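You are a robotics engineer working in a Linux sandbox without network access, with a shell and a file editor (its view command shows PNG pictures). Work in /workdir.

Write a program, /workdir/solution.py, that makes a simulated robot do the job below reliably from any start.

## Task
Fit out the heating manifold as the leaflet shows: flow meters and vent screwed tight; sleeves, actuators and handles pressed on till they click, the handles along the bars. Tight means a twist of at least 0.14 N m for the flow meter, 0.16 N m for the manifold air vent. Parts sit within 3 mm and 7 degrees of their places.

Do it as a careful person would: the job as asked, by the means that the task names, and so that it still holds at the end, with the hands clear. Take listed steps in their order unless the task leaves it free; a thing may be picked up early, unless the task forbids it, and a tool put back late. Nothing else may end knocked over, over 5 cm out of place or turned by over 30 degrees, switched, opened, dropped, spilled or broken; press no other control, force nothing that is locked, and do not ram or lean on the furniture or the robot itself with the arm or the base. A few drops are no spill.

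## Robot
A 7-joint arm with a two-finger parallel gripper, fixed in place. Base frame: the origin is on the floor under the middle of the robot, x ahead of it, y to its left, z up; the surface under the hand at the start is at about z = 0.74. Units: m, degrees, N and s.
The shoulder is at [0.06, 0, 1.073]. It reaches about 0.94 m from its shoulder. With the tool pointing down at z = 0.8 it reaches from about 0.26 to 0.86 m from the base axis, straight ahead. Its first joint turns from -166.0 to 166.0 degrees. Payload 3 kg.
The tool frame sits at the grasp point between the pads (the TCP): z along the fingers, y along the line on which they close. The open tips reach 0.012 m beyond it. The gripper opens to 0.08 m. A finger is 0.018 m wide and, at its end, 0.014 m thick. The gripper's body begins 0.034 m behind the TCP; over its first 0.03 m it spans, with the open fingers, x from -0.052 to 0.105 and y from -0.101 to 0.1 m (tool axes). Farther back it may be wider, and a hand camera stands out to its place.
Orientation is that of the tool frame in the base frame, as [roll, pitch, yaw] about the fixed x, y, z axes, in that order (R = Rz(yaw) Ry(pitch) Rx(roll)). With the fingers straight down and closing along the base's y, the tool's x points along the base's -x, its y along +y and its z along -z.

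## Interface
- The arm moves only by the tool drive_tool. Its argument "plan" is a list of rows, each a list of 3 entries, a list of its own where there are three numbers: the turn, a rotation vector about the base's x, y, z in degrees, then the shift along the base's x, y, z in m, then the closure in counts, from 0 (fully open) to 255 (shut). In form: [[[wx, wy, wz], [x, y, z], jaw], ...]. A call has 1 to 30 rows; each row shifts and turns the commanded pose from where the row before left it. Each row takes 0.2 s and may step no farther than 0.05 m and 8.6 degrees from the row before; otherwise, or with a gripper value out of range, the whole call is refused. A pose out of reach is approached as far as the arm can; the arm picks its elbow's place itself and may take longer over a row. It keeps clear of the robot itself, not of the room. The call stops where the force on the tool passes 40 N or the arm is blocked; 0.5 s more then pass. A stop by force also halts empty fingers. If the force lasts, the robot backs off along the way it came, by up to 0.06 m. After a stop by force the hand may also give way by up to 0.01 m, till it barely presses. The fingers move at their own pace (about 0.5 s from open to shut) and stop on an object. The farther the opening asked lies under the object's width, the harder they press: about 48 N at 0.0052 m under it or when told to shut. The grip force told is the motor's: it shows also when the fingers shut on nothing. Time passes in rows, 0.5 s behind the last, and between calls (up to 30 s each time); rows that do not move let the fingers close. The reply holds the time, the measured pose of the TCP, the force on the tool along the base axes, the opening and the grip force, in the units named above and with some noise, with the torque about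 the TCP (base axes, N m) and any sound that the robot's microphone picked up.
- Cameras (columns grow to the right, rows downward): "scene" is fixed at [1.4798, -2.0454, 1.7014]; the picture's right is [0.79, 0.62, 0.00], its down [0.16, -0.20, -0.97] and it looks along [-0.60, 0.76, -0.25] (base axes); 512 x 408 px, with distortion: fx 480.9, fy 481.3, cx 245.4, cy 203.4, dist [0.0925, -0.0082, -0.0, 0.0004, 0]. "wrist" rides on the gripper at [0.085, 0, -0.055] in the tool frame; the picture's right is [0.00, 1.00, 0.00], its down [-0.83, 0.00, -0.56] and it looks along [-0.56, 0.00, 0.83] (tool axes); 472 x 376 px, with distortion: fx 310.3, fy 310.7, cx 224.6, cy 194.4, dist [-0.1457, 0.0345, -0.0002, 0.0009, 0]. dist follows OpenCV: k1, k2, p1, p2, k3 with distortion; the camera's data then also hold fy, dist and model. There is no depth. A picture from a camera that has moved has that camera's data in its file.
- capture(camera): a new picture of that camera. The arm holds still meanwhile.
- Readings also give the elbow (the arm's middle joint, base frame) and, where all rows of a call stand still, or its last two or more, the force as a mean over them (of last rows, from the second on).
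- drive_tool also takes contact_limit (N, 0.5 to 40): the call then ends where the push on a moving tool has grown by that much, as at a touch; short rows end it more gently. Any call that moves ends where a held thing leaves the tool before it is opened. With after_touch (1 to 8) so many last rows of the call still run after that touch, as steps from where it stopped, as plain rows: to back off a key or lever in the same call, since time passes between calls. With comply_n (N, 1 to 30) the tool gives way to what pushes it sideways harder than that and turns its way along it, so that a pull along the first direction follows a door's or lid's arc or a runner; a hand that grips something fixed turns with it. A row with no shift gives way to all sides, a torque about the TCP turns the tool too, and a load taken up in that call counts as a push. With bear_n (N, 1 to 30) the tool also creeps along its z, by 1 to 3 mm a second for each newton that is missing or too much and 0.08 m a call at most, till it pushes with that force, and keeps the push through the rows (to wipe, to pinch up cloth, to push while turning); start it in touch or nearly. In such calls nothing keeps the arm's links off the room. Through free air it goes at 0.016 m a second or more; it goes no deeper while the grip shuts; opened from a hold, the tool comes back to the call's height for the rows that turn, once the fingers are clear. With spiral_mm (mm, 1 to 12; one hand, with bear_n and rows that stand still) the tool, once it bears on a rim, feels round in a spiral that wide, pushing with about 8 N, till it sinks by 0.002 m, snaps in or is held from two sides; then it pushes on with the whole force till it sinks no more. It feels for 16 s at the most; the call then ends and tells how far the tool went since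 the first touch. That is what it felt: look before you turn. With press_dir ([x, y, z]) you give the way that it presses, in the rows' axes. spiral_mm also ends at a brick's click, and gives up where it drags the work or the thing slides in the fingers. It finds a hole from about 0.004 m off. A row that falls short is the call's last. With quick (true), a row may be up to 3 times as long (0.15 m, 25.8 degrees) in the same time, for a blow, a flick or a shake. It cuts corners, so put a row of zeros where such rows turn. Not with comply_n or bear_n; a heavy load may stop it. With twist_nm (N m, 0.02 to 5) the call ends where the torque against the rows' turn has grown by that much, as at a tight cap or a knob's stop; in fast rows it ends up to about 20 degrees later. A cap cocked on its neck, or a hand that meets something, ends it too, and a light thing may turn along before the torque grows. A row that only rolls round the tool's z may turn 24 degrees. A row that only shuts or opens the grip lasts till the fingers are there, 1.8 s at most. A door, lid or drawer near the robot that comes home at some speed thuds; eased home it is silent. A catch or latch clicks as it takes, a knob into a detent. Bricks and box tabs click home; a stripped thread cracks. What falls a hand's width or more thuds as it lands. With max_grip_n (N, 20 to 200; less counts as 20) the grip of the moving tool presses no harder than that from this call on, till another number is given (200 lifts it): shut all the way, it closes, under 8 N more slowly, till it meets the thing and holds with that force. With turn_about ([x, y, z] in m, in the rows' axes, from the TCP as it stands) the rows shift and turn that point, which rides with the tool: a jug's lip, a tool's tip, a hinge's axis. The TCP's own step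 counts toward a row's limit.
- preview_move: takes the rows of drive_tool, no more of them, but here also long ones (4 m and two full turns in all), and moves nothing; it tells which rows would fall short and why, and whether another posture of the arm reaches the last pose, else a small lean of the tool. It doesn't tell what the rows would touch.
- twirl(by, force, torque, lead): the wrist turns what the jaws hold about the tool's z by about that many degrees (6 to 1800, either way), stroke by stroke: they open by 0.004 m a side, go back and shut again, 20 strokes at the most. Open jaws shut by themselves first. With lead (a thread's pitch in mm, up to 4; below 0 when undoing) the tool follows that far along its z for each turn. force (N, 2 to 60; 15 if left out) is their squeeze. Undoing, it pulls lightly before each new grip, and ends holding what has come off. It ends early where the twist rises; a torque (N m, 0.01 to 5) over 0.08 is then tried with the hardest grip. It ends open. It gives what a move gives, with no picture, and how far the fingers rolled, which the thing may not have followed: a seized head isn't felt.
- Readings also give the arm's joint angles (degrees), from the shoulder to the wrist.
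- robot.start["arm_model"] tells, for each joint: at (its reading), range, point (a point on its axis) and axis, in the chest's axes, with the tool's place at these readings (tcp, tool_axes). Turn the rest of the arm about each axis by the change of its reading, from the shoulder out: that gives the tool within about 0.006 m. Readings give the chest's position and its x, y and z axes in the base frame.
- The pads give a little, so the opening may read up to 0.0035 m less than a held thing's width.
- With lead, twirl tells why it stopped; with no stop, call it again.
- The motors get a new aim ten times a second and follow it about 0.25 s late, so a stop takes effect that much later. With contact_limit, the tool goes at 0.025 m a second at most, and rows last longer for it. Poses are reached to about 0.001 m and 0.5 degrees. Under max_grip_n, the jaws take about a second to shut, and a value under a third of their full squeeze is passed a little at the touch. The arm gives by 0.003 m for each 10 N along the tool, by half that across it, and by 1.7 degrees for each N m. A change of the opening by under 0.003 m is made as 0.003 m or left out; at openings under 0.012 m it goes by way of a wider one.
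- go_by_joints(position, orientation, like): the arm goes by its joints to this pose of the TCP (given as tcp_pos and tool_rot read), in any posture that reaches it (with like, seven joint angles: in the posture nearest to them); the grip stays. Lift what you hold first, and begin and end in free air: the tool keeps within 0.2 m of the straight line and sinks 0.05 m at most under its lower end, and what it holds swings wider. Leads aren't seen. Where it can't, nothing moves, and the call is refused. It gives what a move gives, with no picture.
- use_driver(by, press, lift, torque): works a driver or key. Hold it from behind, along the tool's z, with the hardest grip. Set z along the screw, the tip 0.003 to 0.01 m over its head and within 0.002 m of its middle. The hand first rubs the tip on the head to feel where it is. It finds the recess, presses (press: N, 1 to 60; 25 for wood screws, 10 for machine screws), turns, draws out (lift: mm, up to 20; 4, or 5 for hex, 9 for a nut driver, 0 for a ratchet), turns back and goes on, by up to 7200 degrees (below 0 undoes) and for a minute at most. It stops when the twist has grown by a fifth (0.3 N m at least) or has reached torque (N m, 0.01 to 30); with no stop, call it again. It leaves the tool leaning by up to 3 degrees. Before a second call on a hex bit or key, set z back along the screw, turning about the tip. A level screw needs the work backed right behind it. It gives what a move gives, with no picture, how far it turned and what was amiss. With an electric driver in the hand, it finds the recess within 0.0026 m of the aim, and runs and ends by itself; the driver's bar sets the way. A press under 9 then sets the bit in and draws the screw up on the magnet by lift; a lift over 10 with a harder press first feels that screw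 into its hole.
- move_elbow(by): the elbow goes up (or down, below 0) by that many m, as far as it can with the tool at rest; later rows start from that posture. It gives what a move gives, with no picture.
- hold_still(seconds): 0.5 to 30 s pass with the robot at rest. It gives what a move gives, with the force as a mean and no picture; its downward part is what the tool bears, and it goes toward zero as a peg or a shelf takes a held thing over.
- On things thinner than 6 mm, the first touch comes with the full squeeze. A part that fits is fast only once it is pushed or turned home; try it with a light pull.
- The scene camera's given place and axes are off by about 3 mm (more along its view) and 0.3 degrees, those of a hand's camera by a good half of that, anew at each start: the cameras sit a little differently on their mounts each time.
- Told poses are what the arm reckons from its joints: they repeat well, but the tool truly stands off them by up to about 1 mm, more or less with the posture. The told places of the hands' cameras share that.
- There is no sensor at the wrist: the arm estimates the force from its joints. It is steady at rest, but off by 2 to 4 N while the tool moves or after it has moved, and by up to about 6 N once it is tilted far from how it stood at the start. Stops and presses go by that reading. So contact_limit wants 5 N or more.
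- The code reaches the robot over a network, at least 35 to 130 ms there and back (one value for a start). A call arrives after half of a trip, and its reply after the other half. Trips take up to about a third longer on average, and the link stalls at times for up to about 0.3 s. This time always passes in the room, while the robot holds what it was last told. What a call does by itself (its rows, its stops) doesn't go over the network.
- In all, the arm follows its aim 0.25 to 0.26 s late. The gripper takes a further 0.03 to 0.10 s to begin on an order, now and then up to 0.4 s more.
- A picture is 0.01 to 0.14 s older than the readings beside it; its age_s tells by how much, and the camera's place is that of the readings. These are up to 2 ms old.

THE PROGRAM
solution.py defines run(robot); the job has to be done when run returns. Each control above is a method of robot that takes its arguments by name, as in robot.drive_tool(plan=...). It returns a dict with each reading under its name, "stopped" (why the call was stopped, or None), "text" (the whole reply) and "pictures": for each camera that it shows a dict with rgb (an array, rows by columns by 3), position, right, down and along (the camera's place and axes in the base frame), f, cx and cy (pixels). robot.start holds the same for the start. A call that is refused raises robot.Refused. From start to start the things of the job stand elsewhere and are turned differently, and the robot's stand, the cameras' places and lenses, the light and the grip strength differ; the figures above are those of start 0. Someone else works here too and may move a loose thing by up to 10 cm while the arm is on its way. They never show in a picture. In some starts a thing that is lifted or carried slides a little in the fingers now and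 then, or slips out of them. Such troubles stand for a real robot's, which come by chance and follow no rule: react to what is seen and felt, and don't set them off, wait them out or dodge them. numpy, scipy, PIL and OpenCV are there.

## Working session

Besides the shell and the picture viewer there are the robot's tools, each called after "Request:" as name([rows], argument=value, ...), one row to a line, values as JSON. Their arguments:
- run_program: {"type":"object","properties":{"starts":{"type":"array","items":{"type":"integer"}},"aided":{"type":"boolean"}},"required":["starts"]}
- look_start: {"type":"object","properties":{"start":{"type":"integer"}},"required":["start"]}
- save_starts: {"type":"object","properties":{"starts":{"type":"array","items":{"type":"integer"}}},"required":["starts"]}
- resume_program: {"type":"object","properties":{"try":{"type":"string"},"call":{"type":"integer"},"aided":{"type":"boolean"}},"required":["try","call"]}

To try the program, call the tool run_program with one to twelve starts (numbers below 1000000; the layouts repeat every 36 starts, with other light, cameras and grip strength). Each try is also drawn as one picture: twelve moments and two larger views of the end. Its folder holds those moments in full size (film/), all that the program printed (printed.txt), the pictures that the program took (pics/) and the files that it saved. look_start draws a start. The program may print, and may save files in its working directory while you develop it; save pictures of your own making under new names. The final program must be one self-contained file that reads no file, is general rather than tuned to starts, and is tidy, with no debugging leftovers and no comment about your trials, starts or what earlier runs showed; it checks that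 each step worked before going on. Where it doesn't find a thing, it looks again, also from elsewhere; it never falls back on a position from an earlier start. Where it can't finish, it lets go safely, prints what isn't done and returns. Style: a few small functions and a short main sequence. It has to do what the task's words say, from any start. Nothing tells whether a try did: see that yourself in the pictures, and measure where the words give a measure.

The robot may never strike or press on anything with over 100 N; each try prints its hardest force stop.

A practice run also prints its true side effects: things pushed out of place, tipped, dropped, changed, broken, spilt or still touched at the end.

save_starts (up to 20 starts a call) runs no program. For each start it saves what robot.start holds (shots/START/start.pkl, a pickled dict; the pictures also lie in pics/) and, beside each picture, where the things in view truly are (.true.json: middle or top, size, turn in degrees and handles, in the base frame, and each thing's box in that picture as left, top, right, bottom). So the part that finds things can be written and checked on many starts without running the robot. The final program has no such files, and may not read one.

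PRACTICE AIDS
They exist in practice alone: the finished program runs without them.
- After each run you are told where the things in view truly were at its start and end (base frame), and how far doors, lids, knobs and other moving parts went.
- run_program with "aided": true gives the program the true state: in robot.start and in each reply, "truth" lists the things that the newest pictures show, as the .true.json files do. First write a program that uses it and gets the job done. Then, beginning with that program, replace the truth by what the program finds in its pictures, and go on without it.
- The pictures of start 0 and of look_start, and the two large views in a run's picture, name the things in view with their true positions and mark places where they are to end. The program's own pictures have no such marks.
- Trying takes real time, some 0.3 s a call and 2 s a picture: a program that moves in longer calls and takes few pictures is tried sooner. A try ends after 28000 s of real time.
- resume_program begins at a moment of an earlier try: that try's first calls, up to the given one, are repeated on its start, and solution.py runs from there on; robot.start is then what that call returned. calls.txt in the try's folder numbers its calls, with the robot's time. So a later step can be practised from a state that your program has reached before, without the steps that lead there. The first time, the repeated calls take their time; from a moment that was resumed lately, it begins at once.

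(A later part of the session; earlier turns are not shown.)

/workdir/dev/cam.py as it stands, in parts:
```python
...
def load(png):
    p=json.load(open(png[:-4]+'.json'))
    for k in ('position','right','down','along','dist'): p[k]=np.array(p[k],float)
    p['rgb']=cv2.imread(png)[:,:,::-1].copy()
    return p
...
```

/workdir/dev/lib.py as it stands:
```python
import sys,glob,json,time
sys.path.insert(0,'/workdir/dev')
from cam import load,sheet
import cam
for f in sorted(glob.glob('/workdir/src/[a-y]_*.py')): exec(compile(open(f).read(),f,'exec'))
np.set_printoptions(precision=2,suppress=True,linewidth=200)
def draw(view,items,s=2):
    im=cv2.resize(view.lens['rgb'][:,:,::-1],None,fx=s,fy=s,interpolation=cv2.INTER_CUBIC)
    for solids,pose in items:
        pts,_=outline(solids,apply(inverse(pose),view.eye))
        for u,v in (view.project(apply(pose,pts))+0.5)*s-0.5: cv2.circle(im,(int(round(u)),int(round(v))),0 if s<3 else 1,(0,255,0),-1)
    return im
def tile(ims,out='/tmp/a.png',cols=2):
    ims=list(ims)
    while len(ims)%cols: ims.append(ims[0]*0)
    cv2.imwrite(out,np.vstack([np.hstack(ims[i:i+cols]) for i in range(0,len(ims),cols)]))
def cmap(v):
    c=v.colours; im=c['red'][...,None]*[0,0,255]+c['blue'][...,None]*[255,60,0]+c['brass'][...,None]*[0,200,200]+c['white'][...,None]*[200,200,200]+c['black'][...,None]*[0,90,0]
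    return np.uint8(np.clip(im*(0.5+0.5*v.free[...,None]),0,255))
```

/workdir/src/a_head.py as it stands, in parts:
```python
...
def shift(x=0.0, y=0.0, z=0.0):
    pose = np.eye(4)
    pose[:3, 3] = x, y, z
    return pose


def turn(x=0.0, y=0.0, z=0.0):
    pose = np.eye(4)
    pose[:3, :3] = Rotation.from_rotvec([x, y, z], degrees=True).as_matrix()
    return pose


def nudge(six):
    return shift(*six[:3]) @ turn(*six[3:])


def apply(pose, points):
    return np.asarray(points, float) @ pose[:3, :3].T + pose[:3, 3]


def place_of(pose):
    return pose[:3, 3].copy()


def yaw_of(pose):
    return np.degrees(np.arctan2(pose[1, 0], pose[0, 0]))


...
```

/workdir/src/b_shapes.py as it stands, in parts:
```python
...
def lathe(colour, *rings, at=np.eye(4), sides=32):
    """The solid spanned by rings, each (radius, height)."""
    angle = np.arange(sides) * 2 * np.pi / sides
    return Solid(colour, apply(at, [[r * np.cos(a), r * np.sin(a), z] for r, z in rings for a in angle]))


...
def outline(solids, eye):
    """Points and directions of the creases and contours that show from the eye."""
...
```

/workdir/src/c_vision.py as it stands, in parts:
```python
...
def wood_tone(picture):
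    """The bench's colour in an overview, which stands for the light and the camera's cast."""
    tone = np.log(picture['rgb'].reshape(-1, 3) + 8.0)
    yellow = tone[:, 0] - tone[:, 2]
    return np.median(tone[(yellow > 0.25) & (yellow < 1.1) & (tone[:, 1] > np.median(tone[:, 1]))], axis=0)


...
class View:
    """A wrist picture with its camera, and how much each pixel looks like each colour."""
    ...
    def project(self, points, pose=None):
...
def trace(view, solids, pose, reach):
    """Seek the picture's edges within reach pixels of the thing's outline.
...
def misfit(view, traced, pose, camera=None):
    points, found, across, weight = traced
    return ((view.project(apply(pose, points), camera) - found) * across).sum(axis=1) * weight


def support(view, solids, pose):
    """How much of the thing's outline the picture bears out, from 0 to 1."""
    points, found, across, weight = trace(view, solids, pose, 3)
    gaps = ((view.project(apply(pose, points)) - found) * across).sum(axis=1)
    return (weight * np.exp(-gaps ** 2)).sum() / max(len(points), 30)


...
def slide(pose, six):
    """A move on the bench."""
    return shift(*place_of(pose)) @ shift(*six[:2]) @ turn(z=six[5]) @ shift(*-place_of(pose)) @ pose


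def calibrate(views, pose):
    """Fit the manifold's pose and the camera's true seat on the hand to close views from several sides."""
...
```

View /tmp/a.png

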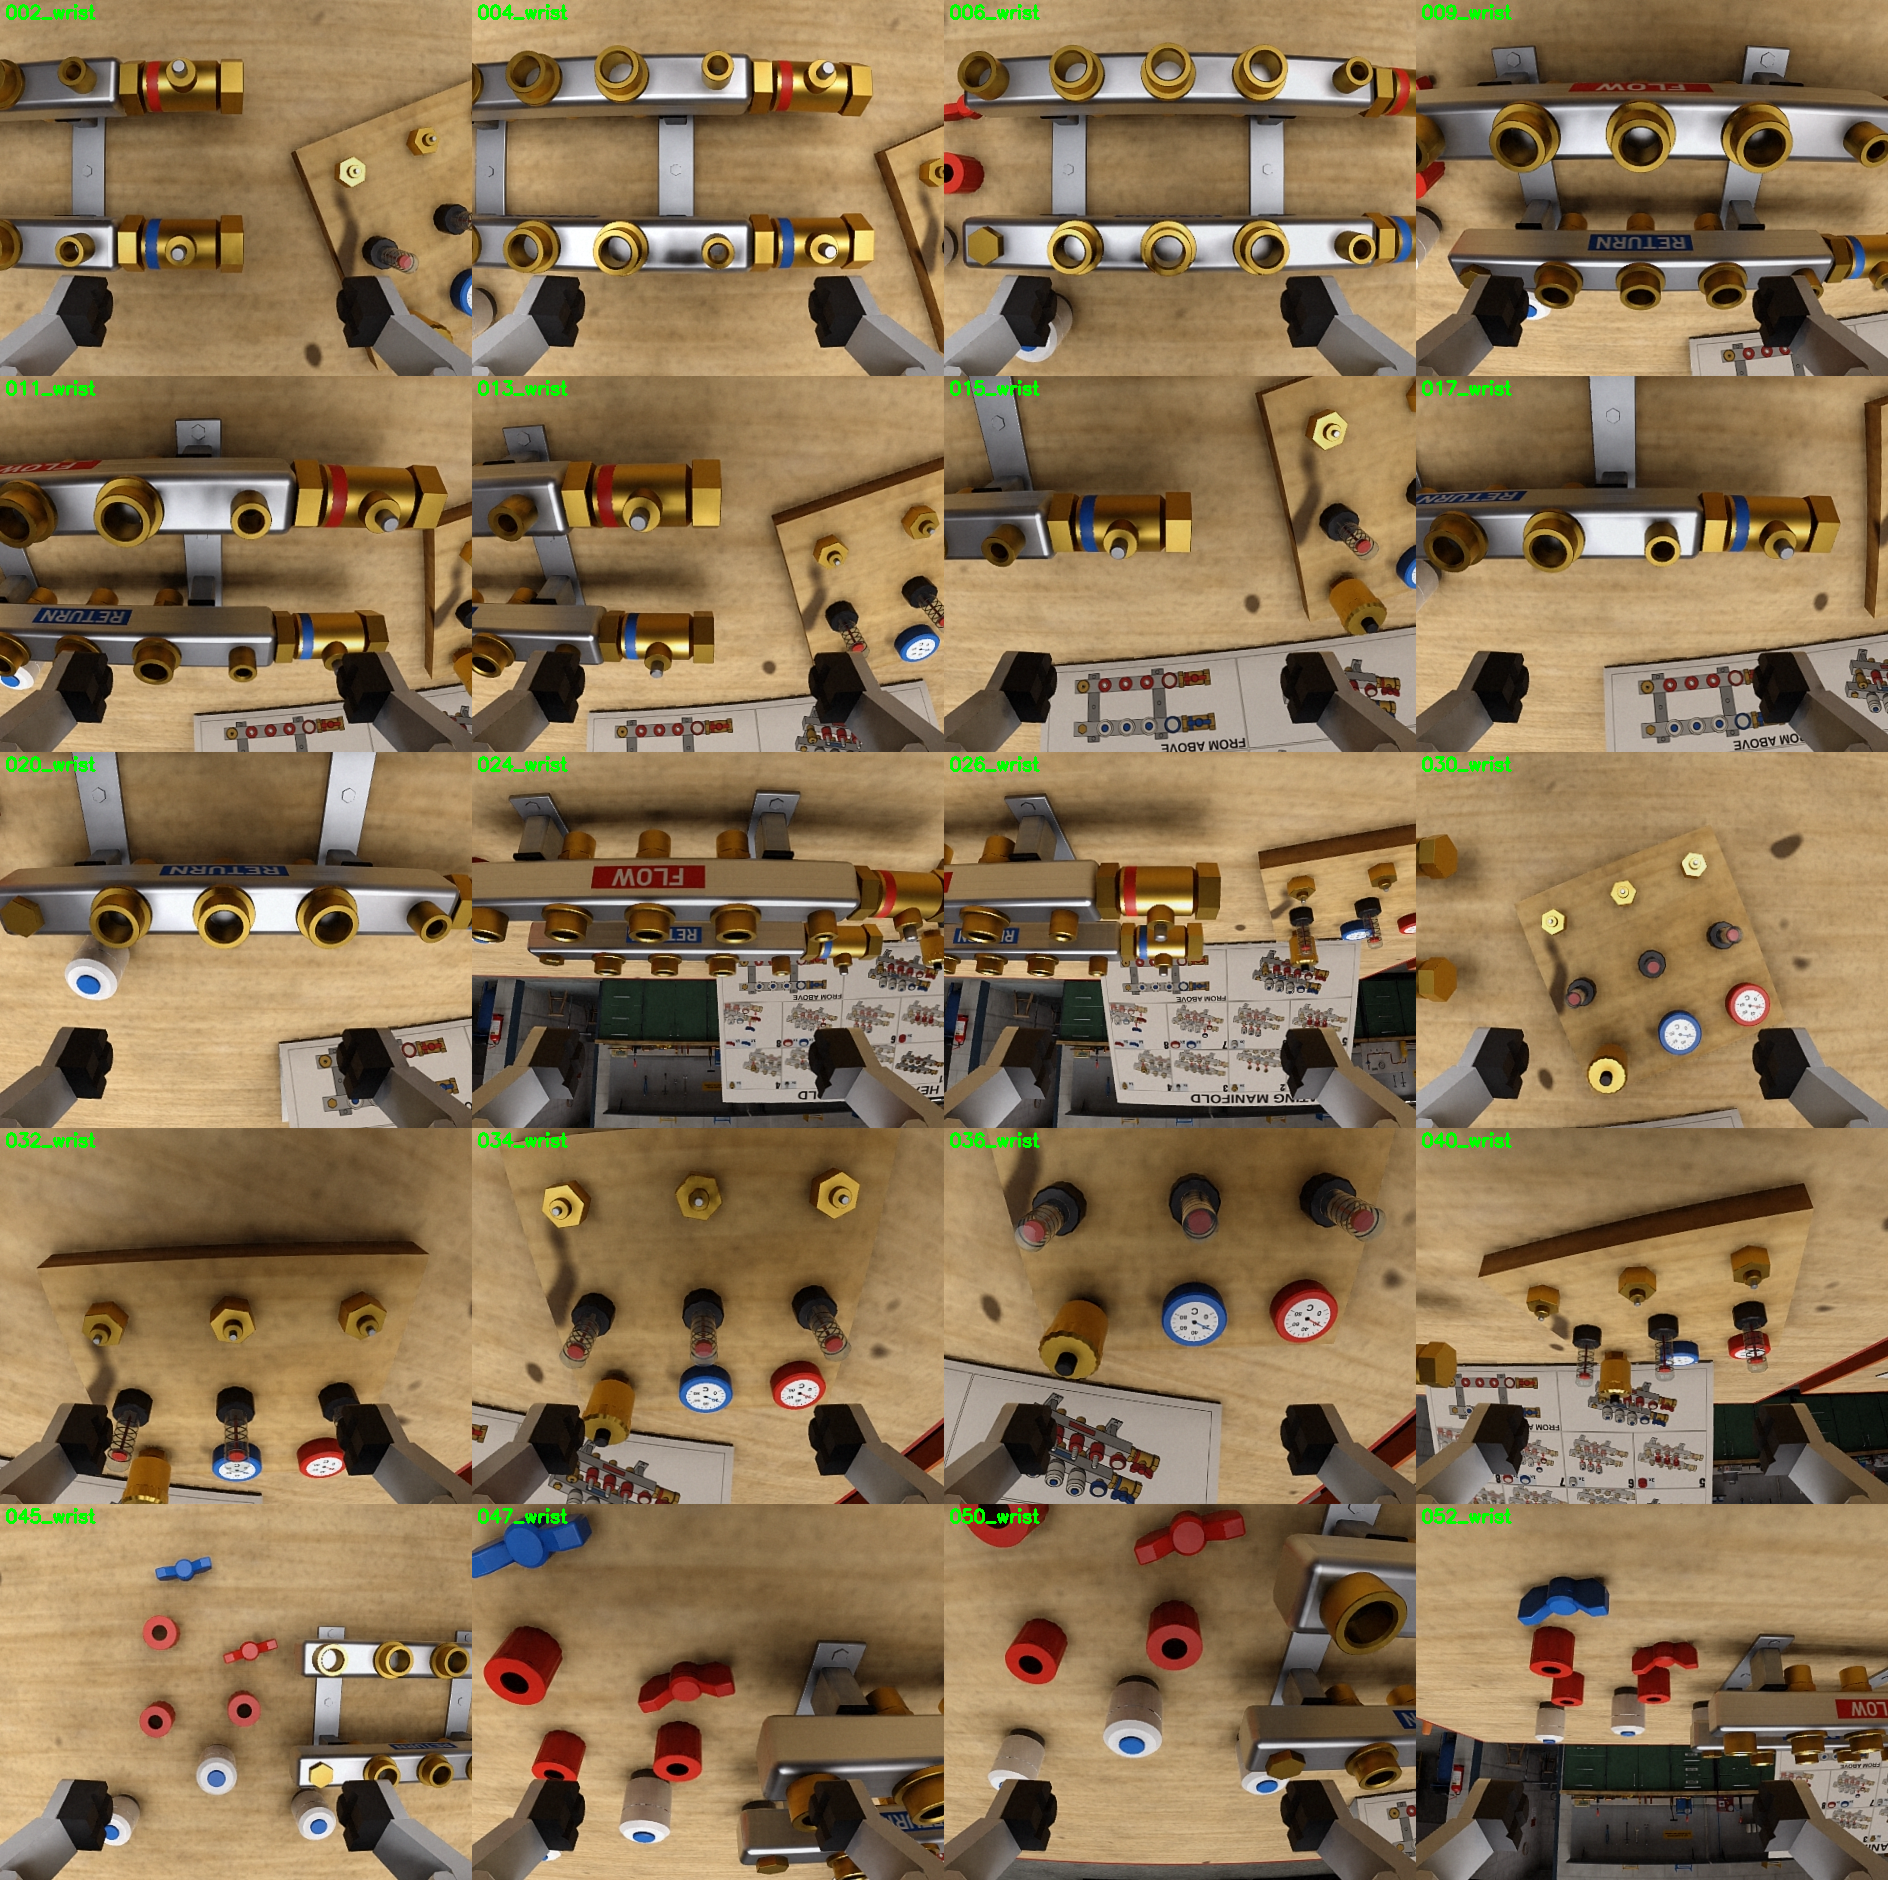

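```bash
cd /workdir && cat > dev/t2.py <<'EOF'
from lib import *
import pickle
L=lambda r,n: load(f'runs/{r}_start15/pics/{n:03d}_wrist.png')
w=wood_tone(L('004',45)); print(np.exp(w))
ids=[('004',n) for n in (4,6,9,11,17,20)]+[('005',26),('005',34),('005',66)]
vs=[View(L(*i),80 if i[0]=='004' else 30,np.zeros(6),w) for i in ids]
pose=shift(632,-128,740)@turn(z=-89.5)
t=time.time()
for sel in ([0,1,2,3,4,5],[2,5,6,8],list(range(9))):
    for v in vs: v.pose=v.told
    p,m=calibrate([vs[i] for i in sel],pose); print(place_of(p),yaw_of(p),m,time.time()-t,[round(support(vs[i],FITTINGS,p),2) for i in sel])
tile([draw(vs[i],[(FITTINGS,p)],2) for i in (0,2,3,6)])
np.save('/tmp/m15.npy',m)
EOF
python3 dev/t2.py
```

```text
[206. 175. 128.]
[ 627.62 -128.47  736.81] -89.73210701081614 [-0.16 -7.2  -0.28 -0.39  0.23  0.37] 0.6461014747619629 [np.float64(0.31), np.float64(0.34), np.float64(0.3), np.float64(0.27), np.float64(0.28), np.float64(0.29)]
[ 632.28 -127.95  739.84] -90.30090199150472 [-0.79 -0.07 -0.02  0.1   0.43  0.61] 1.1445491313934326 [np.float64(0.31), np.float64(0.32), np.float64(0.28), np.float64(0.32)]
[ 632.35 -128.43  737.11] -89.8774515109013 [-0.55 -1.32  1.4   0.12  0.37  0.44] 2.1756670475006104 [np.float64(0.33), np.float64(0.34), np.float64(0.29), np.float64(0.27), np.float64(0.27), np.float64(0.32), np.float64(0.25), np.float64(0.25), np.float64(0.31)]
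```

View /tmp/a.png

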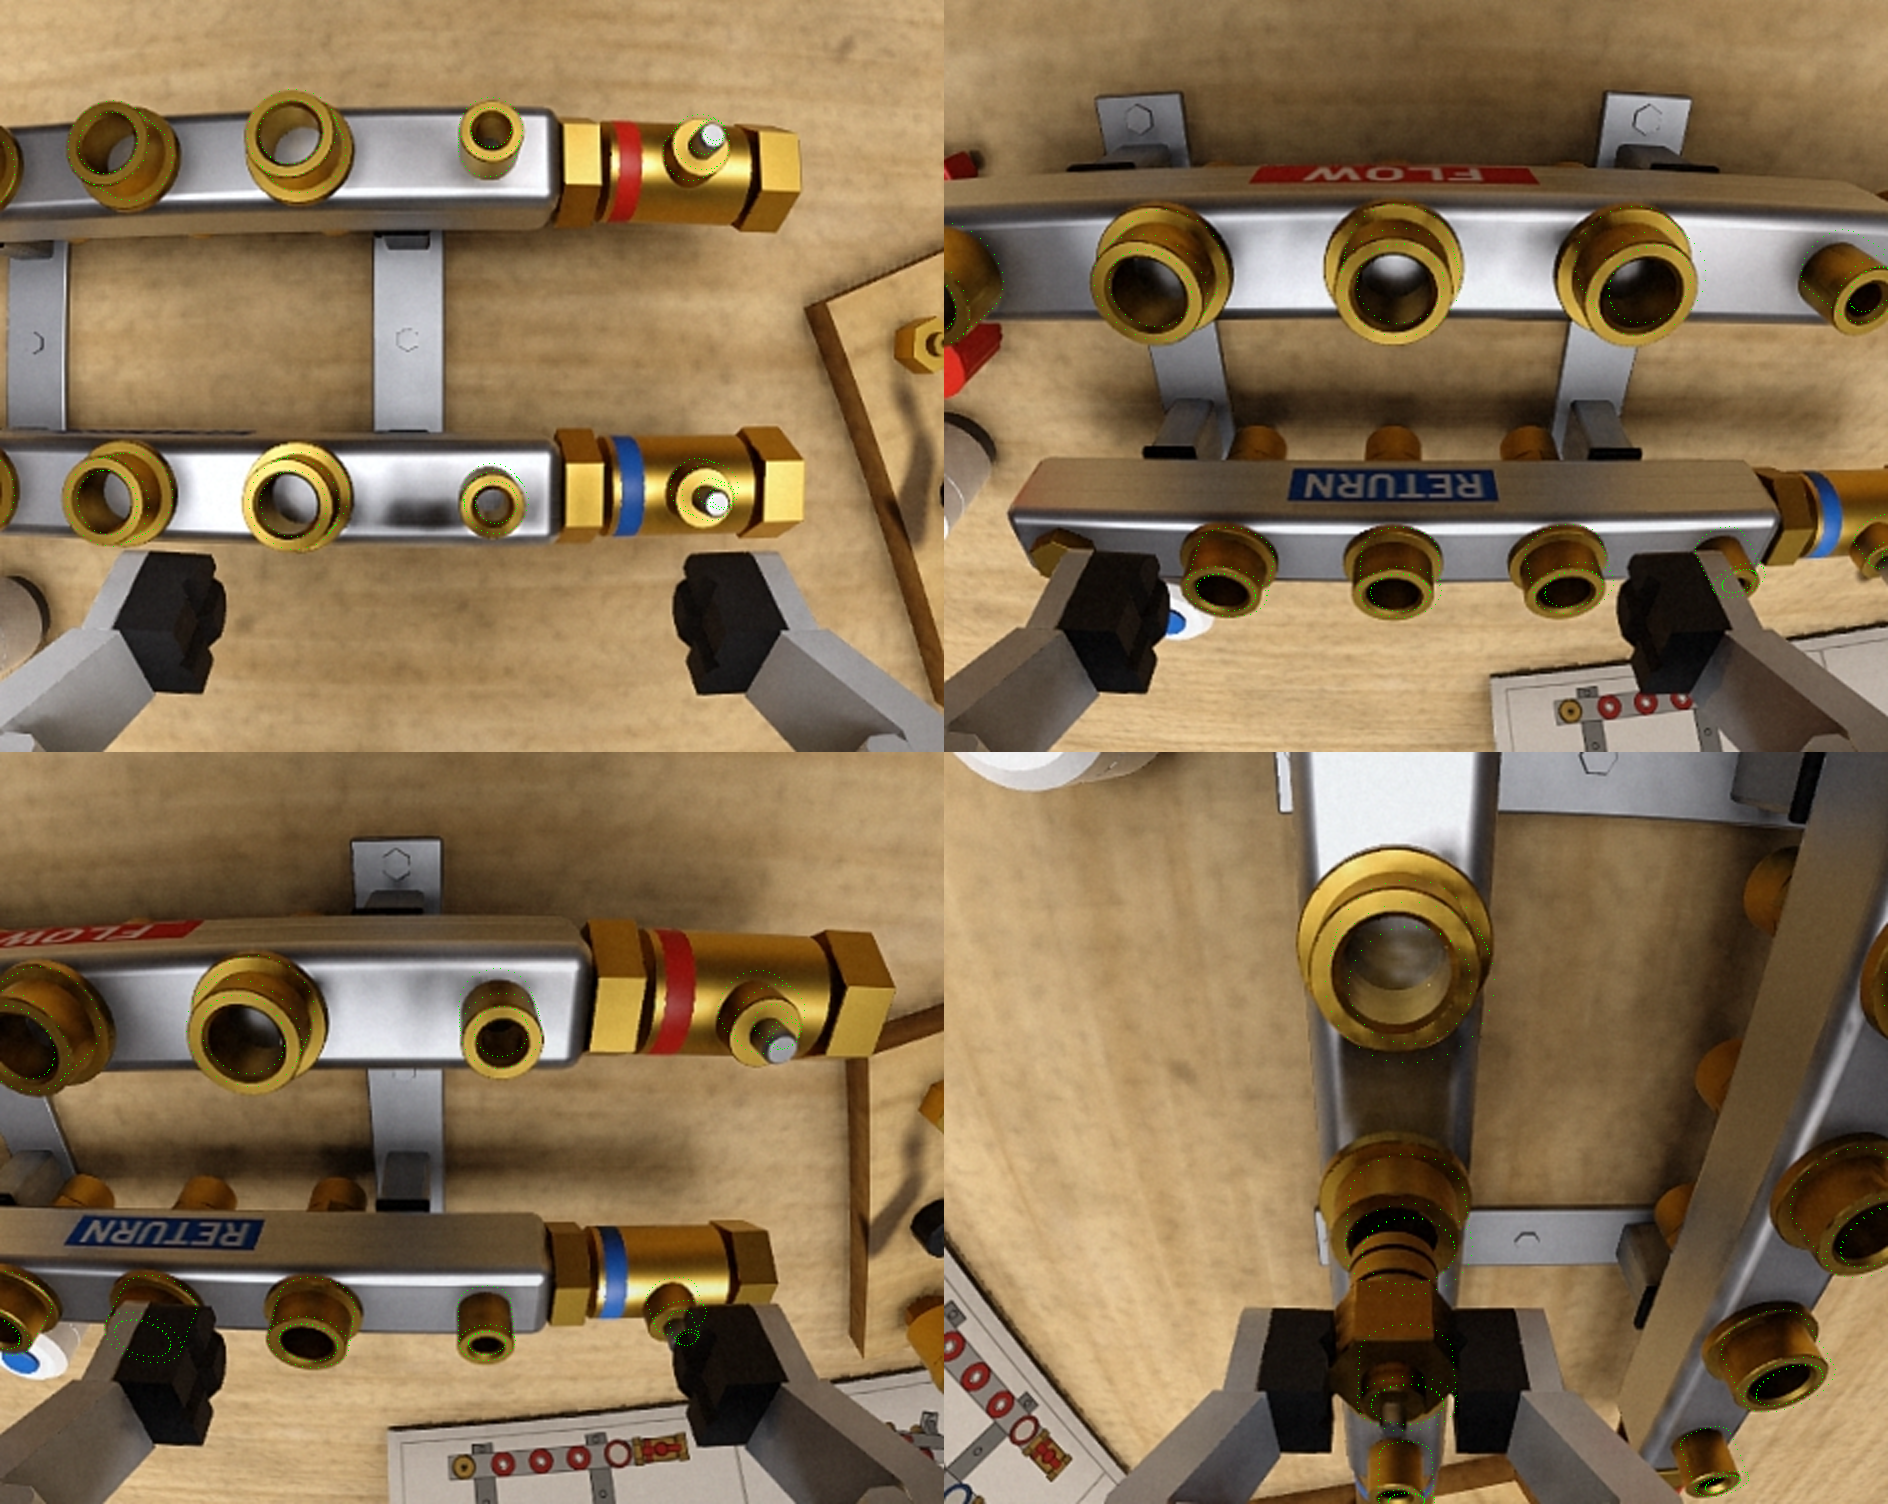

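```bash
cd /workdir && grep -h TRUE runs/005_start15/printed.txt runs/006_start15/printed.txt | cut -c1-170 | awk '!s[$0]++' | head -40; cat > dev/t3.py <<'EOF'
from lib import *
L=lambda r,n: load(f'runs/{r}_start15/pics/{n:03d}_wrist.png')
w=wood_tone(L('004',45))
pose=shift(635,-130.5,740)@turn(z=-90)
def zoom(v,solids,pose,at,half=55,s=4):
    c=np.round(v.project(apply(pose,[at]))[0]).astype(int)
    im=draw(v,[(solids,pose)],s); im=cv2.copyMakeBorder(im,400,400,400,400,cv2.BORDER_CONSTANT)
    return im[400+(c[1]-half)*s:400+(c[1]+half)*s,400+(c[0]-half)*s:400+(c[0]+half)*s]
ims=[]
for i,at in [(('004',6),(0,-52,88)),(('004',9),(0,-52,88)),(('004',9),(0,52,88)),(('004',24),(0,-52,88)),(('004',4),(-111,-52,88)),(('004',11),(-111,-52,88)),(('004',11),(-175,-52,88)),(('004',26),(-175,-52,88)),(('005',26),(55,52,88)),(('005',34),(55,52,88)),(('004',6),(113,-52,88)),(('004',9),(113,-52,88)),(('004',6),(113,52,88)),(('004',20),(113,52,88)),(('004',20),(55,52,88)),(('004',17),(-175,52,88))]:
    v=View(L(*i),80,np.zeros(6),w); ims.append(zoom(v,FITTINGS,pose,at))
tile(ims,cols=4)
EOF
python3 dev/t3.py
```

```text
   TRUE {'name': 'valve insert', 'centre': [0.611, 0.23, 0.889], 'size': [0.024, 0.02, 0.036], 'yaw': -51.0, 'tilt': 0, 'foot_top_z': [0.871, 0.907]}
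   TRUE {'name': 'valve insert', 'centre': [0.687, -0.132, 0.855], 'size': [0.024, 0.02, 0.036], 'yaw': 30.0, 'tilt': 0, 'foot_top_z': [0.837, 0.873]}
   TRUE {'name': 'valve insert', 'centre': [0.687, -0.131, 0.835], 'size': [0.024, 0.02, 0.036], 'yaw': 30.0, 'tilt': 0, 'foot_top_z': [0.817, 0.853]}
   TRUE {'name': 'flow meter', 'centre': [0.675, 0.256, 0.911], 'size': [0.025, 0.025, 0.062], 'yaw': -68.0, 'tilt': 0, 'foot_top_z': [0.88, 0.942]}
   TRUE {'name': 'flow meter', 'centre': [0.583, -0.13, 0.868], 'size': [0.025, 0.025, 0.062], 'yaw': 1.0, 'tilt': 0, 'foot_top_z': [0.837, 0.899]}
   TRUE {'name': 'flow meter', 'centre': [0.583, -0.13, 0.856], 'size': [0.025, 0.025, 0.062], 'yaw': 1.0, 'tilt': 0, 'foot_top_z': [0.825, 0.887]}
   TRUE {'name': 'flow meter', 'centre': [0.583, -0.13, 0.854], 'size': [0.025, 0.025, 0.062], 'yaw': 1.0, 'tilt': 0, 'foot_top_z': [0.823, 0.885]}
   TRUE {'name': 'flow meter', 'centre': [0.583, -0.13, 0.851], 'size': [0.025, 0.025, 0.062], 'yaw': 7.0, 'tilt': 0, 'foot_top_z': [0.82, 0.882]}
   TRUE {'name': 'flow meter', 'centre': [0.583, -0.13, 0.851], 'size': [0.025, 0.025, 0.062], 'yaw': 1.0, 'tilt': 0, 'foot_top_z': [0.82, 0.882]}
   TRUE {'name': 'manifold air vent', 'centre': [0.763, 0.219, 0.931], 'size': [0.034, 0.034, 0.065], 'yaw': -67.0, 'tilt': 1, 'foot_top_z': [0.898, 0.963]}
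   TRUE {'name': 'manifold air vent', 'centre': [0.583, -0.24, 0.871], 'size': [0.034, 0.034, 0.065], 'yaw': -90.0, 'tilt': 0, 'foot_top_z': [0.838, 0.904]}
   TRUE {'name': 'manifold air vent', 'centre': [0.583, -0.24, 0.864], 'size': [0.034, 0.034, 0.065], 'yaw': -90.0, 'tilt': 1, 'foot_top_z': [0.832, 0.897]}
   TRUE {'name': 'manifold air vent', 'centre': [0.584, -0.24, 0.864], 'size': [0.034, 0.034, 0.065], 'yaw': -90.0, 'tilt': 1, 'foot_top_z': [0.832, 0.897]}
   TRUE {'name': 'manifold air vent', 'centre': [0.583, -0.243, 0.853], 'size': [0.034, 0.034, 0.065], 'yaw': -73.0, 'tilt': 0, 'foot_top_z': [0.821, 0.886]}
   TRUE {'name': 'locking sleeve', 'centre': [0.56, -0.394, 0.932], 'size': [0.034, 0.034, 0.03], 'yaw': -73.0, 'tilt': 0, 'foot_top_z': [0.917, 0.947]}
   TRUE {'name': 'locking sleeve', 'centre': [0.584, -0.13, 0.907], 'size': [0.034, 0.034, 0.03], 'yaw': 18.0, 'tilt': 1, 'foot_top_z': [0.891, 0.922]}
   TRUE {'name': 'locking sleeve', 'centre': [0.584, -0.131, 0.867], 'size': [0.034, 0.034, 0.03], 'yaw': 17.0, 'tilt': 0, 'foot_top_z': [0.852, 0.882]}
   TRUE {'name': 'locking sleeve', 'centre': [0.584, -0.131, 0.867], 'size': [0.034, 0.034, 0.03], 'yaw': 17.0, 'tilt': 0, 'foot_top_z': [0.851, 0.882]}
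   TRUE {'name': 'locking sleeve', 'centre': [0.583, -0.131, 0.848], 'size': [0.034, 0.034, 0.03], 'yaw': 17.0, 'tilt': 0, 'foot_top_z': [0.833, 0.863]}
   TRUE {'name': 'locking sleeve', 'centre': [0.583, -0.131, 0.839], 'size': [0.034, 0.034, 0.03], 'yaw': 17.0, 'tilt': 0, 'foot_top_z': [0.824, 0.855]}
   TRUE {'name': 'locking sleeve', 'centre': [0.583, -0.13, 0.839], 'size': [0.034, 0.034, 0.03], 'yaw': 17.0, 'tilt': 0, 'foot_top_z': [0.824, 0.854]}
   TRUE {'name': 'locking sleeve', 'centre': [0.583, -0.13, 0.836], 'size': [0.034, 0.034, 0.03], 'yaw': 15.0, 'tilt': 0, 'foot_top_z': [0.821, 0.851]}
   TRUE {'name': 'valve actuator', 'centre': [0.7, -0.339, 0.921], 'size': [0.041, 0.041, 0.055], 'yaw': -124.0, 'tilt': 3, 'foot_top_z': [0.892, 0.95]}
   TRUE {'name': 'valve actuator', 'centre': [0.688, -0.132, 0.878], 'size': [0.041, 0.041, 0.055], 'yaw': -34.0, 'tilt': 2, 'foot_top_z': [0.85, 0.907]}
   TRUE {'name': 'valve actuator', 'centre': [0.688, -0.132, 0.86], 'size': [0.041, 0.041, 0.055], 'yaw': -34.0, 'tilt': 2, 'foot_top_z': [0.831, 0.888]}
   TRUE {'name': 'valve actuator', 'centre': [0.688, -0.132, 0.86], 'size': [0.041, 0.041, 0.055], 'yaw': -34.0, 'tilt': 1, 'foot_top_z': [0.831, 0.888]}
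   TRUE {'name': 'valve actuator', 'centre': [0.688, -0.133, 0.859], 'size': [0.041, 0.041, 0.055], 'yaw': -34.0, 'tilt': 2, 'foot_top_z': [0.831, 0.888]}
   TRUE {'name': 'valve actuator', 'centre': [0.687, -0.132, 0.849], 'size': [0.041, 0.041, 0.055], 'yaw': -34.0, 'tilt': 4, 'foot_top_z': [0.82, 0.879]}
   TRUE {'name': 'valve actuator', 'centre': [0.687, -0.13, 0.848], 'size': [0.041, 0.041, 0.055], 'yaw': -34.0, 'tilt': 0, 'foot_top_z': [0.82, 0.875]}
   TRUE {'name': 'blue thermometer', 'centre': [0.738, 0.281, 0.926], 'size': [0.039, 0.039, 0.029], 'yaw': -68.0, 'tilt': 1, 'foot_top_z': [0.911, 0.941]}
   TRUE {'name': 'blue thermometer', 'centre': [0.687, -0.019, 0.855], 'size': [0.039, 0.039, 0.029], 'yaw': 180.0, 'tilt': 0, 'foot_top_z': [0.841, 0.87]}
   TRUE {'name': 'blue thermometer', 'centre': [0.687, -0.019, 0.832], 'size': [0.039, 0.039, 0.029], 'yaw': -180.0, 'tilt': 0, 'foot_top_z': [0.817, 0.846]}
   TRUE {'name': 'blue thermometer', 'centre': [0.688, -0.018, 0.832], 'size': [0.039, 0.039, 0.029], 'yaw': -180.0, 'tilt': 0, 'foot_top_z': [0.817, 0.846]}
   TRUE {'name': 'blue thermometer', 'centre': [0.688, -0.018, 0.831], 'size': [0.039, 0.039, 0.029], 'yaw': -180.0, 'tilt': 0, 'foot_top_z': [0.817, 0.846]}
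   TRUE {'name': 'blue butterfly handle', 'centre': [0.495, -0.371, 0.937], 'size': [0.056, 0.02, 0.022], 'yaw': -78.0, 'tilt': 0, 'foot_top_z': [0.926, 0.948]}
   TRUE {'name': 'blue butterfly handle', 'centre': [0.688, 0.045, 0.852], 'size': [0.056, 0.02, 0.022], 'yaw': -90.0, 'tilt': 0, 'foot_top_z': [0.841, 0.863]}
   TRUE {'name': 'blue butterfly handle', 'centre': [0.687, 0.045, 0.836], 'size': [0.056, 0.02, 0.022], 'yaw': -90.0, 'tilt': 0, 'foot_top_z': [0.825, 0.847]}
   TRUE {'name': 'blue butterfly handle', 'centre': [0.687, 0.045, 0.835], 'size': [0.056, 0.02, 0.022], 'yaw': -90.0, 'tilt': 0, 'foot_top_z': [0.824, 0.846]}
```

View /tmp/a.png

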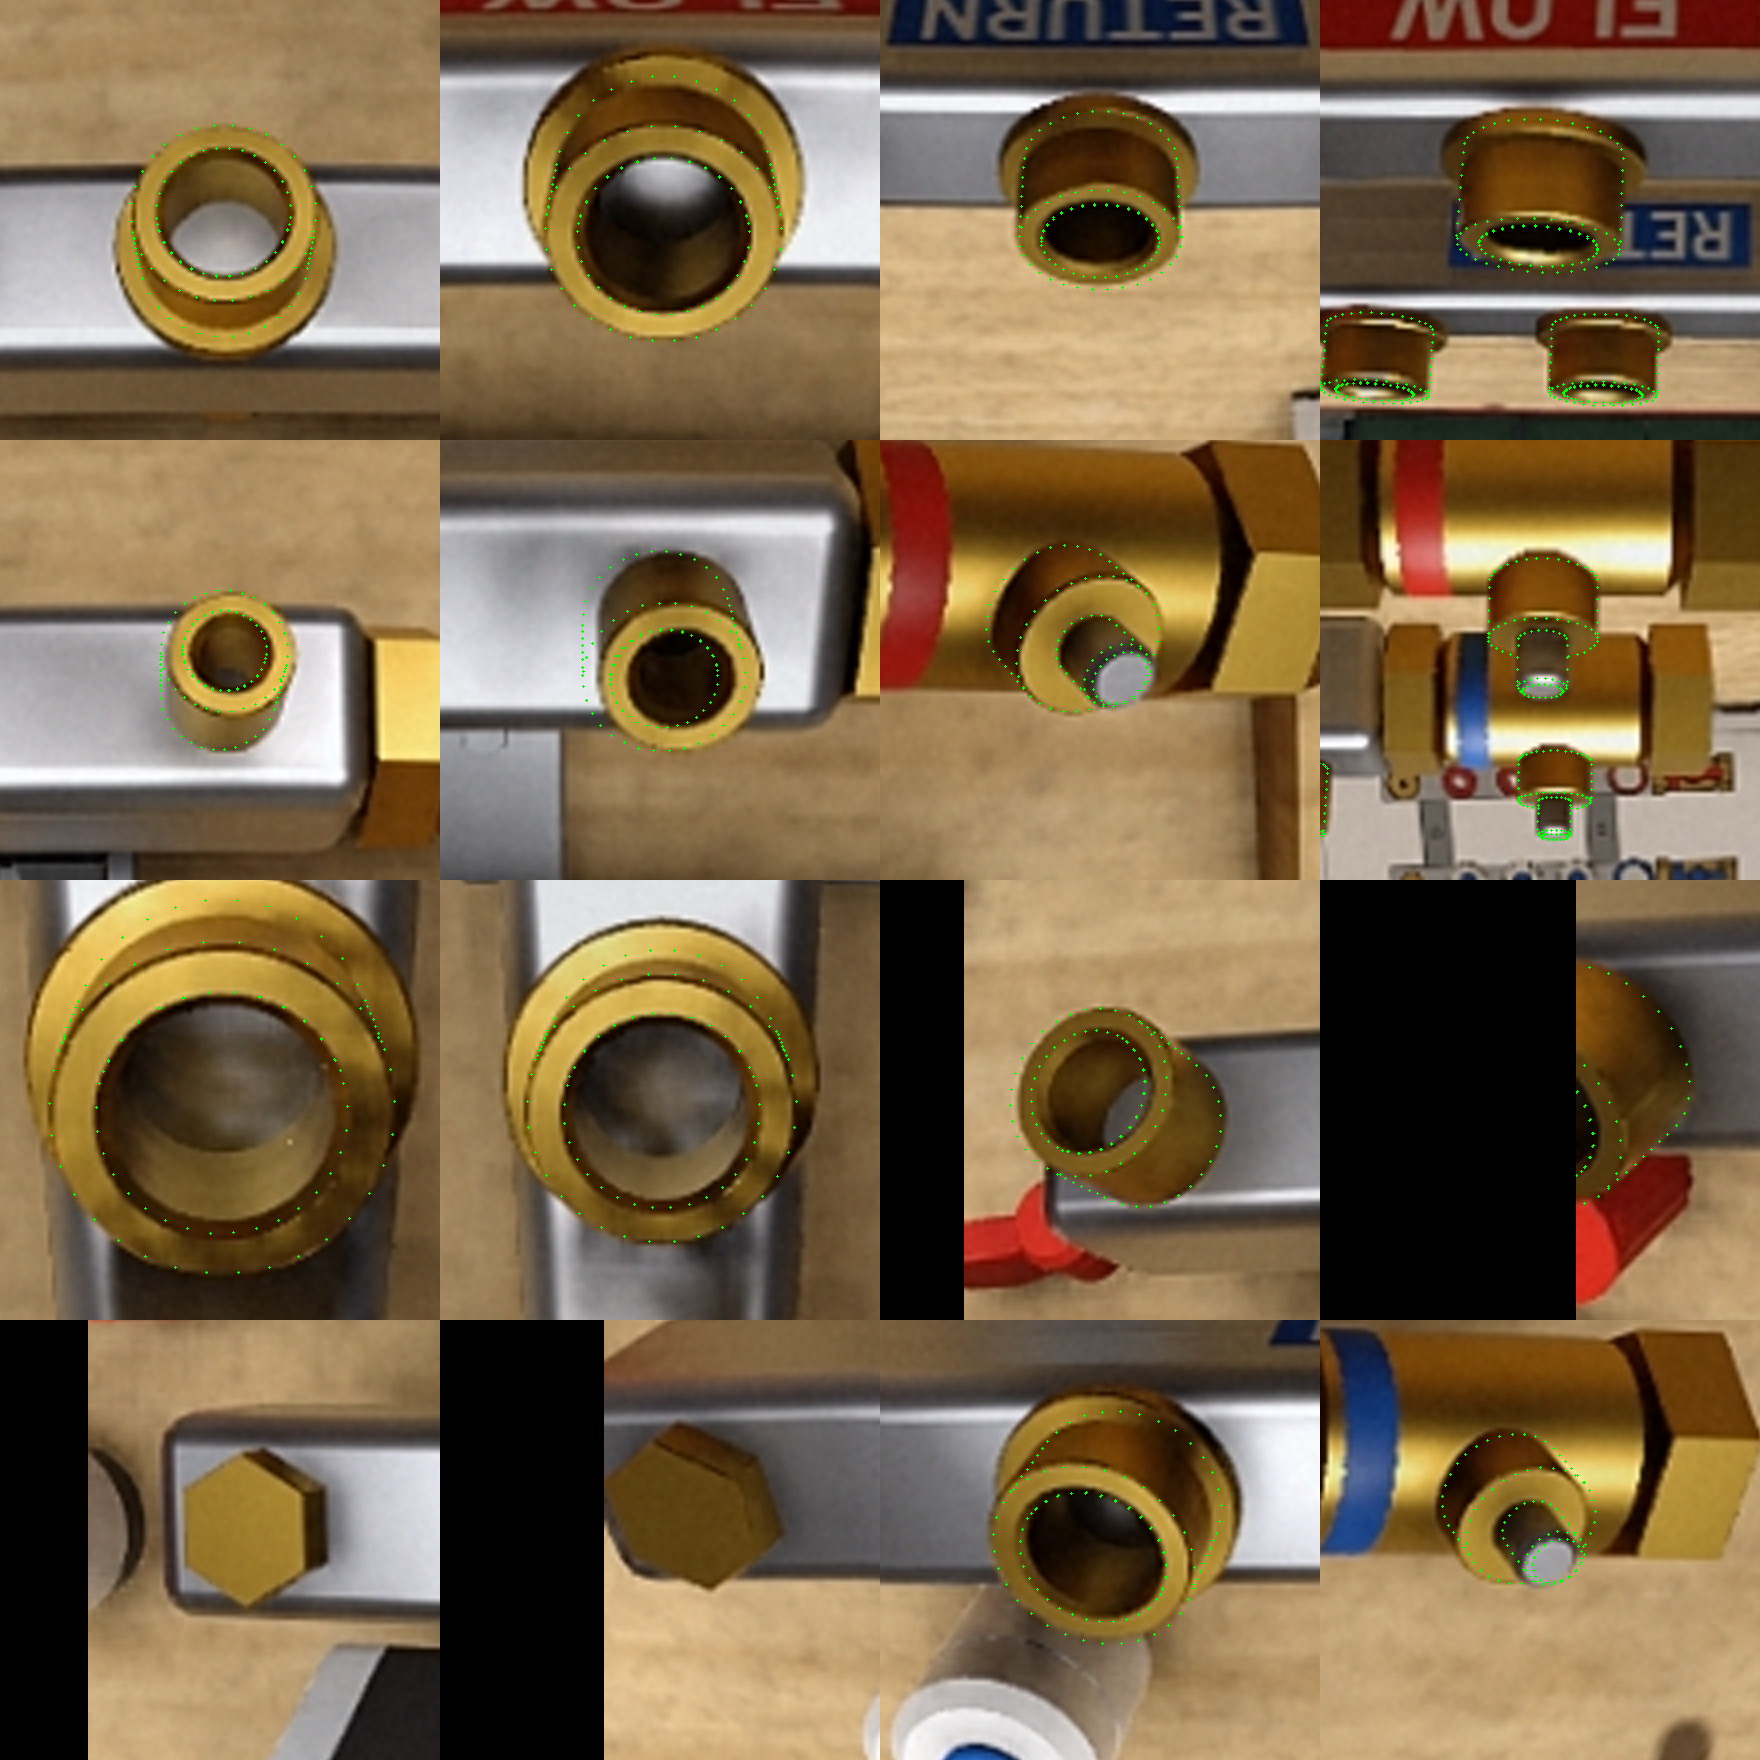

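```bash
cd /workdir && cat > dev/t4.py <<'EOF'
from lib import *
L=lambda r,n: load(f'runs/{r}_start15/pics/{n:03d}_wrist.png')
w=wood_tone(L('004',45))
P=dict(pitch=55,y=52,ro=12.8,ri=9.3,rf=16.3,zf=78.5,px=-113,pro=8.8,pri=5.8,pz=92,ex=112,ero=12.8,eri=9.3,ez=92,sx=-175,br=8.7,bz=84,sr=3.9,sz=92.3)
def model(P):
    out=[]
    for y in (-P['y'],P['y']):
        out+=[lathe('brass',(P['br'],74),(P['br'],P['bz']),at=shift(P['sx'],y)),lathe('white',(P['sr'],P['bz']),(P['sr'],P['sz']),at=shift(P['sx'],y),sides=20)]
        tubes=[(P['px'],P['pro'],P['pri'],P['pz'])]+[(x*P['pitch'],P['ro'],P['ri'],92) for x in (-1,0,1)]+[(P['ex'],P['ero'],P['eri'],P['ez'])]*(y<0)
        for x,o,i,z in tubes: out+=[lathe('brass',(o,76),(o,z),at=shift(x,y)),lathe('plain',(i,z-0.1),(i,z+0.1),at=shift(x,y))]
        for x in (-1,0,1): out+=[lathe('brass',(P['rf'],76),(P['rf'],P['zf']),at=shift(x*P['pitch'],y))]
    return out
ids=[('004',n) for n in (2,4,6,9,11,13,15,17,20,24,26,45)]+[('005',26),('005',34),('005',66)]
vs=[View(L(*i),80 if i[0]=='004' else 30,np.zeros(6),w) for i in ids]
for v in vs[-3:]: v.free[200:,150:300]=0
pose=shift(635,-130.5,740)@turn(z=-90)
keys=list(P); mount=np.zeros(6); per=np.zeros((len(vs),3))
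def signed(v,solids,pose,found,across):
    pts,_=outline(solids,apply(inverse(pose),v.eye)); return pts
for it in range(5):
    M=model(P); tr=[trace(v,M,pose,2.5 if it<2 else 1.5) for v in vs]
    # derivative of points wrt params: nearest neighbour among all edge samples
    from scipy.spatial import cKDTree
    E0=np.concatenate([s.edges[:,0] for s in M]); own=np.concatenate([[k]*len(s.edges) for k,s in enumerate(M)]); T=cKDTree(E0)
    D=[]
    for k in keys:
        Q=dict(P); Q[k]+=0.01; M2=model(Q)
        d=np.zeros_like(E0)
        for j,(a,b) in enumerate(zip(M,M2)):
            dc=(b.corners-a.corners)/0.01
            if np.abs(dc).max()>0:
                dist,ix=cKDTree(a.corners).query(a.edges[:,0],2); ww=1/(dist+1e-3); ww/=ww.sum(1,keepdims=True)
                d[own==j]=(dc[ix]*ww[...,None]).sum(1)
        D.append(d)
    D=np.array(D); ix=[T.query(t[0])[1] for t in tr]
    n=len(keys)
    def err(g):
        dp=g[:n]; m=g[n:n+6]; ps=slide(pose,g[n+6:n+12])@shift(z=g[n+8]); pr=g[n+12:].reshape(-1,3)
        return np.concatenate([misfit(v,(t[0]+np.tensordot(dp,D[:,i],1),)+t[1:],ps,shift(*q)@v.told@nudge(m)) for v,t,i,q in zip(vs,tr,ix,pr)]+[dp*0.3,m*[.5,.5,.5,3,3,3],g[n+6:n+12]*0.3,pr.ravel()*3])
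    g=least_squares(err,np.r_[np.zeros(n),mount,np.zeros(6),per.ravel()],loss='soft_l1',f_scale=0.3).x
    for k,d in zip(keys,g): P[k]+=d
    mount=g[n:n+6]; pose=slide(pose,g[n+6:n+12])@shift(z=g[n+8]); per=g[n+12:].reshape(-1,3)
    for v,q in zip(vs,per): v.pose=shift(*q)@v.told@nudge(mount)
    print({k:round(float(x),2) for k,x in P.items()},mount,place_of(pose),yaw_of(pose))
print(per.T); print([round(support(v,model(P),pose),2) for v in vs])
np.save('/tmp/m15.npy',mount)
EOF
python3 dev/t4.py
```

```text
{'pitch': 55.03, 'y': 52.06, 'ro': 12.81, 'ri': 9.43, 'rf': 16.33, 'zf': 79.07, 'px': -112.3, 'pro': 8.78, 'pri': 5.76, 'pz': 91.93, 'ex': 112.76, 'ero': 12.84, 'eri': 9.36, 'ez': 91.7, 'sx': -175.19, 'br': 8.76, 'bz': 83.65, 'sr': 3.85, 'sz': 92.36} [ 0.22  0.19 -0.91  0.01  0.02 -0.01] [ 634.89 -130.38  739.89] -90.08639999663109Traceback (most recent call last):
  File "/workdir/dev/t4.py", line 21, in <module>
    M=model(P); tr=[trace(v,M,pose,2.5 if it<2 else 1.5) for v in vs]
  File "/workdir/dev/t4.py", line 9, in model
    tubes=[(P['px'],P['pro'],P['pri'],P['pz'])]+[(x*P['pitch'],P['ro'],P['ri'],92) for x in (-1,0,1)]+[(P['ex'],P['ero'],P['eri'],P['ez'])]*(y<0)
                                                                                                      ~~~~~~~~~~~~~~~~~~~~~~~~~~~~~~~~~~~~~^^~~~~
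TypeError: can't multiply sequence by non-int of type 'numpy.bool'
```

```bash
cd /workdir && sed -i 's/\*(y<0)/*int(y<0)/' dev/t4.py && python3 dev/t4.py
```

```text
{'pitch': 55.03, 'y': 52.06, 'ro': 12.81, 'ri': 9.43, 'rf': 16.33, 'zf': 79.07, 'px': -112.3, 'pro': 8.78, 'pri': 5.76, 'pz': 91.93, 'ex': 112.76, 'ero': 12.84, 'eri': 9.36, 'ez': 91.7, 'sx': -175.19, 'br': 8.76, 'bz': 83.65, 'sr': 3.85, 'sz': 92.36} [ 0.22  0.19 -0.91  0.01  0.02 -0.01] [ 634.89 -130.38  739.89] -90.08639999663109
{'pitch': 55.2, 'y': 52.21, 'ro': 12.85, 'ri': 9.58, 'rf': 16.41, 'zf': 79.24, 'px': -112.42, 'pro': 8.85, 'pri': 5.84, 'pz': 91.81, 'ex': 113.19, 'ero': 12.85, 'eri': 9.43, 'ez': 91.74, 'sx': -175.73, 'br': 8.81, 'bz': 83.5, 'sr': 3.81, 'sz': 92.2} [ 0.21  0.28 -1.66 -0.01  0.02 -0.05] [ 634.93 -130.49  739.96] -90.07777186170695
{'pitch': 55.22, 'y': 52.22, 'ro': 12.84, 'ri': 9.62, 'rf': 16.39, 'zf': 79.3, 'px': -112.45, 'pro': 8.84, 'pri': 5.84, 'pz': 91.86, 'ex': 113.33, 'ero': 12.88, 'eri': 9.49, 'ez': 91.75, 'sx': -175.77, 'br': 8.82, 'bz': 83.57, 'sr': 3.9, 'sz': 92.11} [ 0.23  0.36 -1.72  0.01  0.01 -0.06] [ 634.95 -130.5   739.94] -90.06665031923296
{'pitch': 55.21, 'y': 52.22, 'ro': 12.84, 'ri': 9.63, 'rf': 16.38, 'zf': 79.33, 'px': -112.44, 'pro': 8.84, 'pri': 5.84, 'pz': 91.88, 'ex': 113.39, 'ero': 12.9, 'eri': 9.53, 'ez': 91.75, 'sx': -175.76, 'br': 8.82, 'bz': 83.62, 'sr': 4.01, 'sz': 91.86} [ 0.24  0.36 -1.73  0.02  0.01 -0.07] [ 634.93 -130.5   739.91] -90.05735213286498
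{'pitch': 55.2, 'y': 52.21, 'ro': 12.83, 'ri': 9.63, 'rf': 16.36, 'zf': 79.34, 'px': -112.42, 'pro': 8.83, 'pri': 5.84, 'pz': 91.88, 'ex': 113.44, 'ero': 12.91, 'eri': 9.61, 'ez': 91.7, 'sx': -175.72, 'br': 8.82, 'bz': 83.65, 'sr': 4.07, 'sz': 91.7} [ 0.25  0.39 -1.71  0.02  0.01 -0.08] [ 634.95 -130.49  739.91] -90.05304713283796
[[-0.16 -0.02  0.03  0.04 -0.24  0.03  0.39  0.11  0.27 -0.19 -0.12 -0.47  0.39  0.26 -0.2 ]
 [ 0.85  0.14 -0.35 -0.08 -0.82  0.83  0.57  0.64  0.7  -0.03  0.56 -0.82 -0.61 -0.46 -0.21]
 [ 0.01 -0.02 -0.19 -0.48 -0.4   0.11  0.09 -0.14  0.05  0.11  0.06 -0.06  0.05  0.1   0.  ]]
[np.float64(0.7), np.float64(0.7), np.float64(0.69), np.float64(0.68), np.float64(0.69), np.float64(0.67), np.float64(0.68), np.float64(0.7), np.float64(0.72), np.float64(0.59), np.float64(0.58), np.float64(0.68), np.float64(0.69), np.float64(0.67), np.float64(0.71)]
```

```bash
cd /workdir && cat > dev/lay.py <<'EOF'
from lib import *
def truth(s):
    out={}
    for f in glob.glob(f'/workdir/shots/{s}/**/*.true.json',recursive=True):
        t=json.load(open(f)); t=t if isinstance(t,list) else t['things']
        for x in t: out[(x['name'],tuple(x['centre']))]=x
    for f in glob.glob(f'/workdir/runs/007_start{s}/printed.txt'):
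        for l in open(f):
            if l.startswith('TRUTH'):
                for x in json.loads(l[6:]): out[(x['name'],tuple(x['centre']))]=x
    return list(out.values())
MAN={s:shift(541,355,740)@turn(z=-45) for s in range(20)}
for s in (1,9,13,15): MAN[s]=shift(635,-130.5,740)@turn(z=-90)
MAN[16]=shift(473,424,740)@turn(z=-45)
if __name__=='__main__':
    import matplotlib; matplotlib.use('Agg'); import matplotlib.pyplot as plt
EOF
cat > dev/t.py <<'EOF'
from lay import *
ims=[]
for s in range(20):
    im=np.full((330,470,3),255,np.uint8); k=0.5
    px=lambda p:(int(245+p[0]*k),int(170-p[1]*k))
    for y in (-52,52): cv2.rectangle(im,px((-213,y-17)),px((130,y+15)),(120,120,120),-1)
    for t in truth(s):
        p=apply(inverse(MAN[s]),np.array(t['centre'])*1000)
        if 'board' in t['name']: continue
        col=(0,0,255) if 'sleeve' in t['name'] or 'red' in t['name'] else (255,0,0) if 'blue' in t['name'] else (0,160,200) if 'insert' in t['name'] or 'vent' in t['name'] else (0,0,0)
        if 'handle' in t['name']:
            a=np.radians(t['yaw']-yaw_of(MAN[s])); d=np.array([np.cos(a),np.sin(a),0])*28; cv2.line(im,px(p-d),px(p+d),col,4)
        else: cv2.circle(im,px(p),int(t['size'][0]*500*k),col,-1)
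    b=apply(inverse(MAN[s]),[60,0,740]); cv2.circle(im,px(b),int(800*k),(0,200,0),1)
    cv2.putText(im,str(s),(5,20),0,0.7,(0,0,0),2); cv2.rectangle(im,(0,0),(469,329),(0,0,0)); ims.append(im)
tile(ims,cols=4)
EOF
python3 dev/t.py
```

```text
(no output)
```

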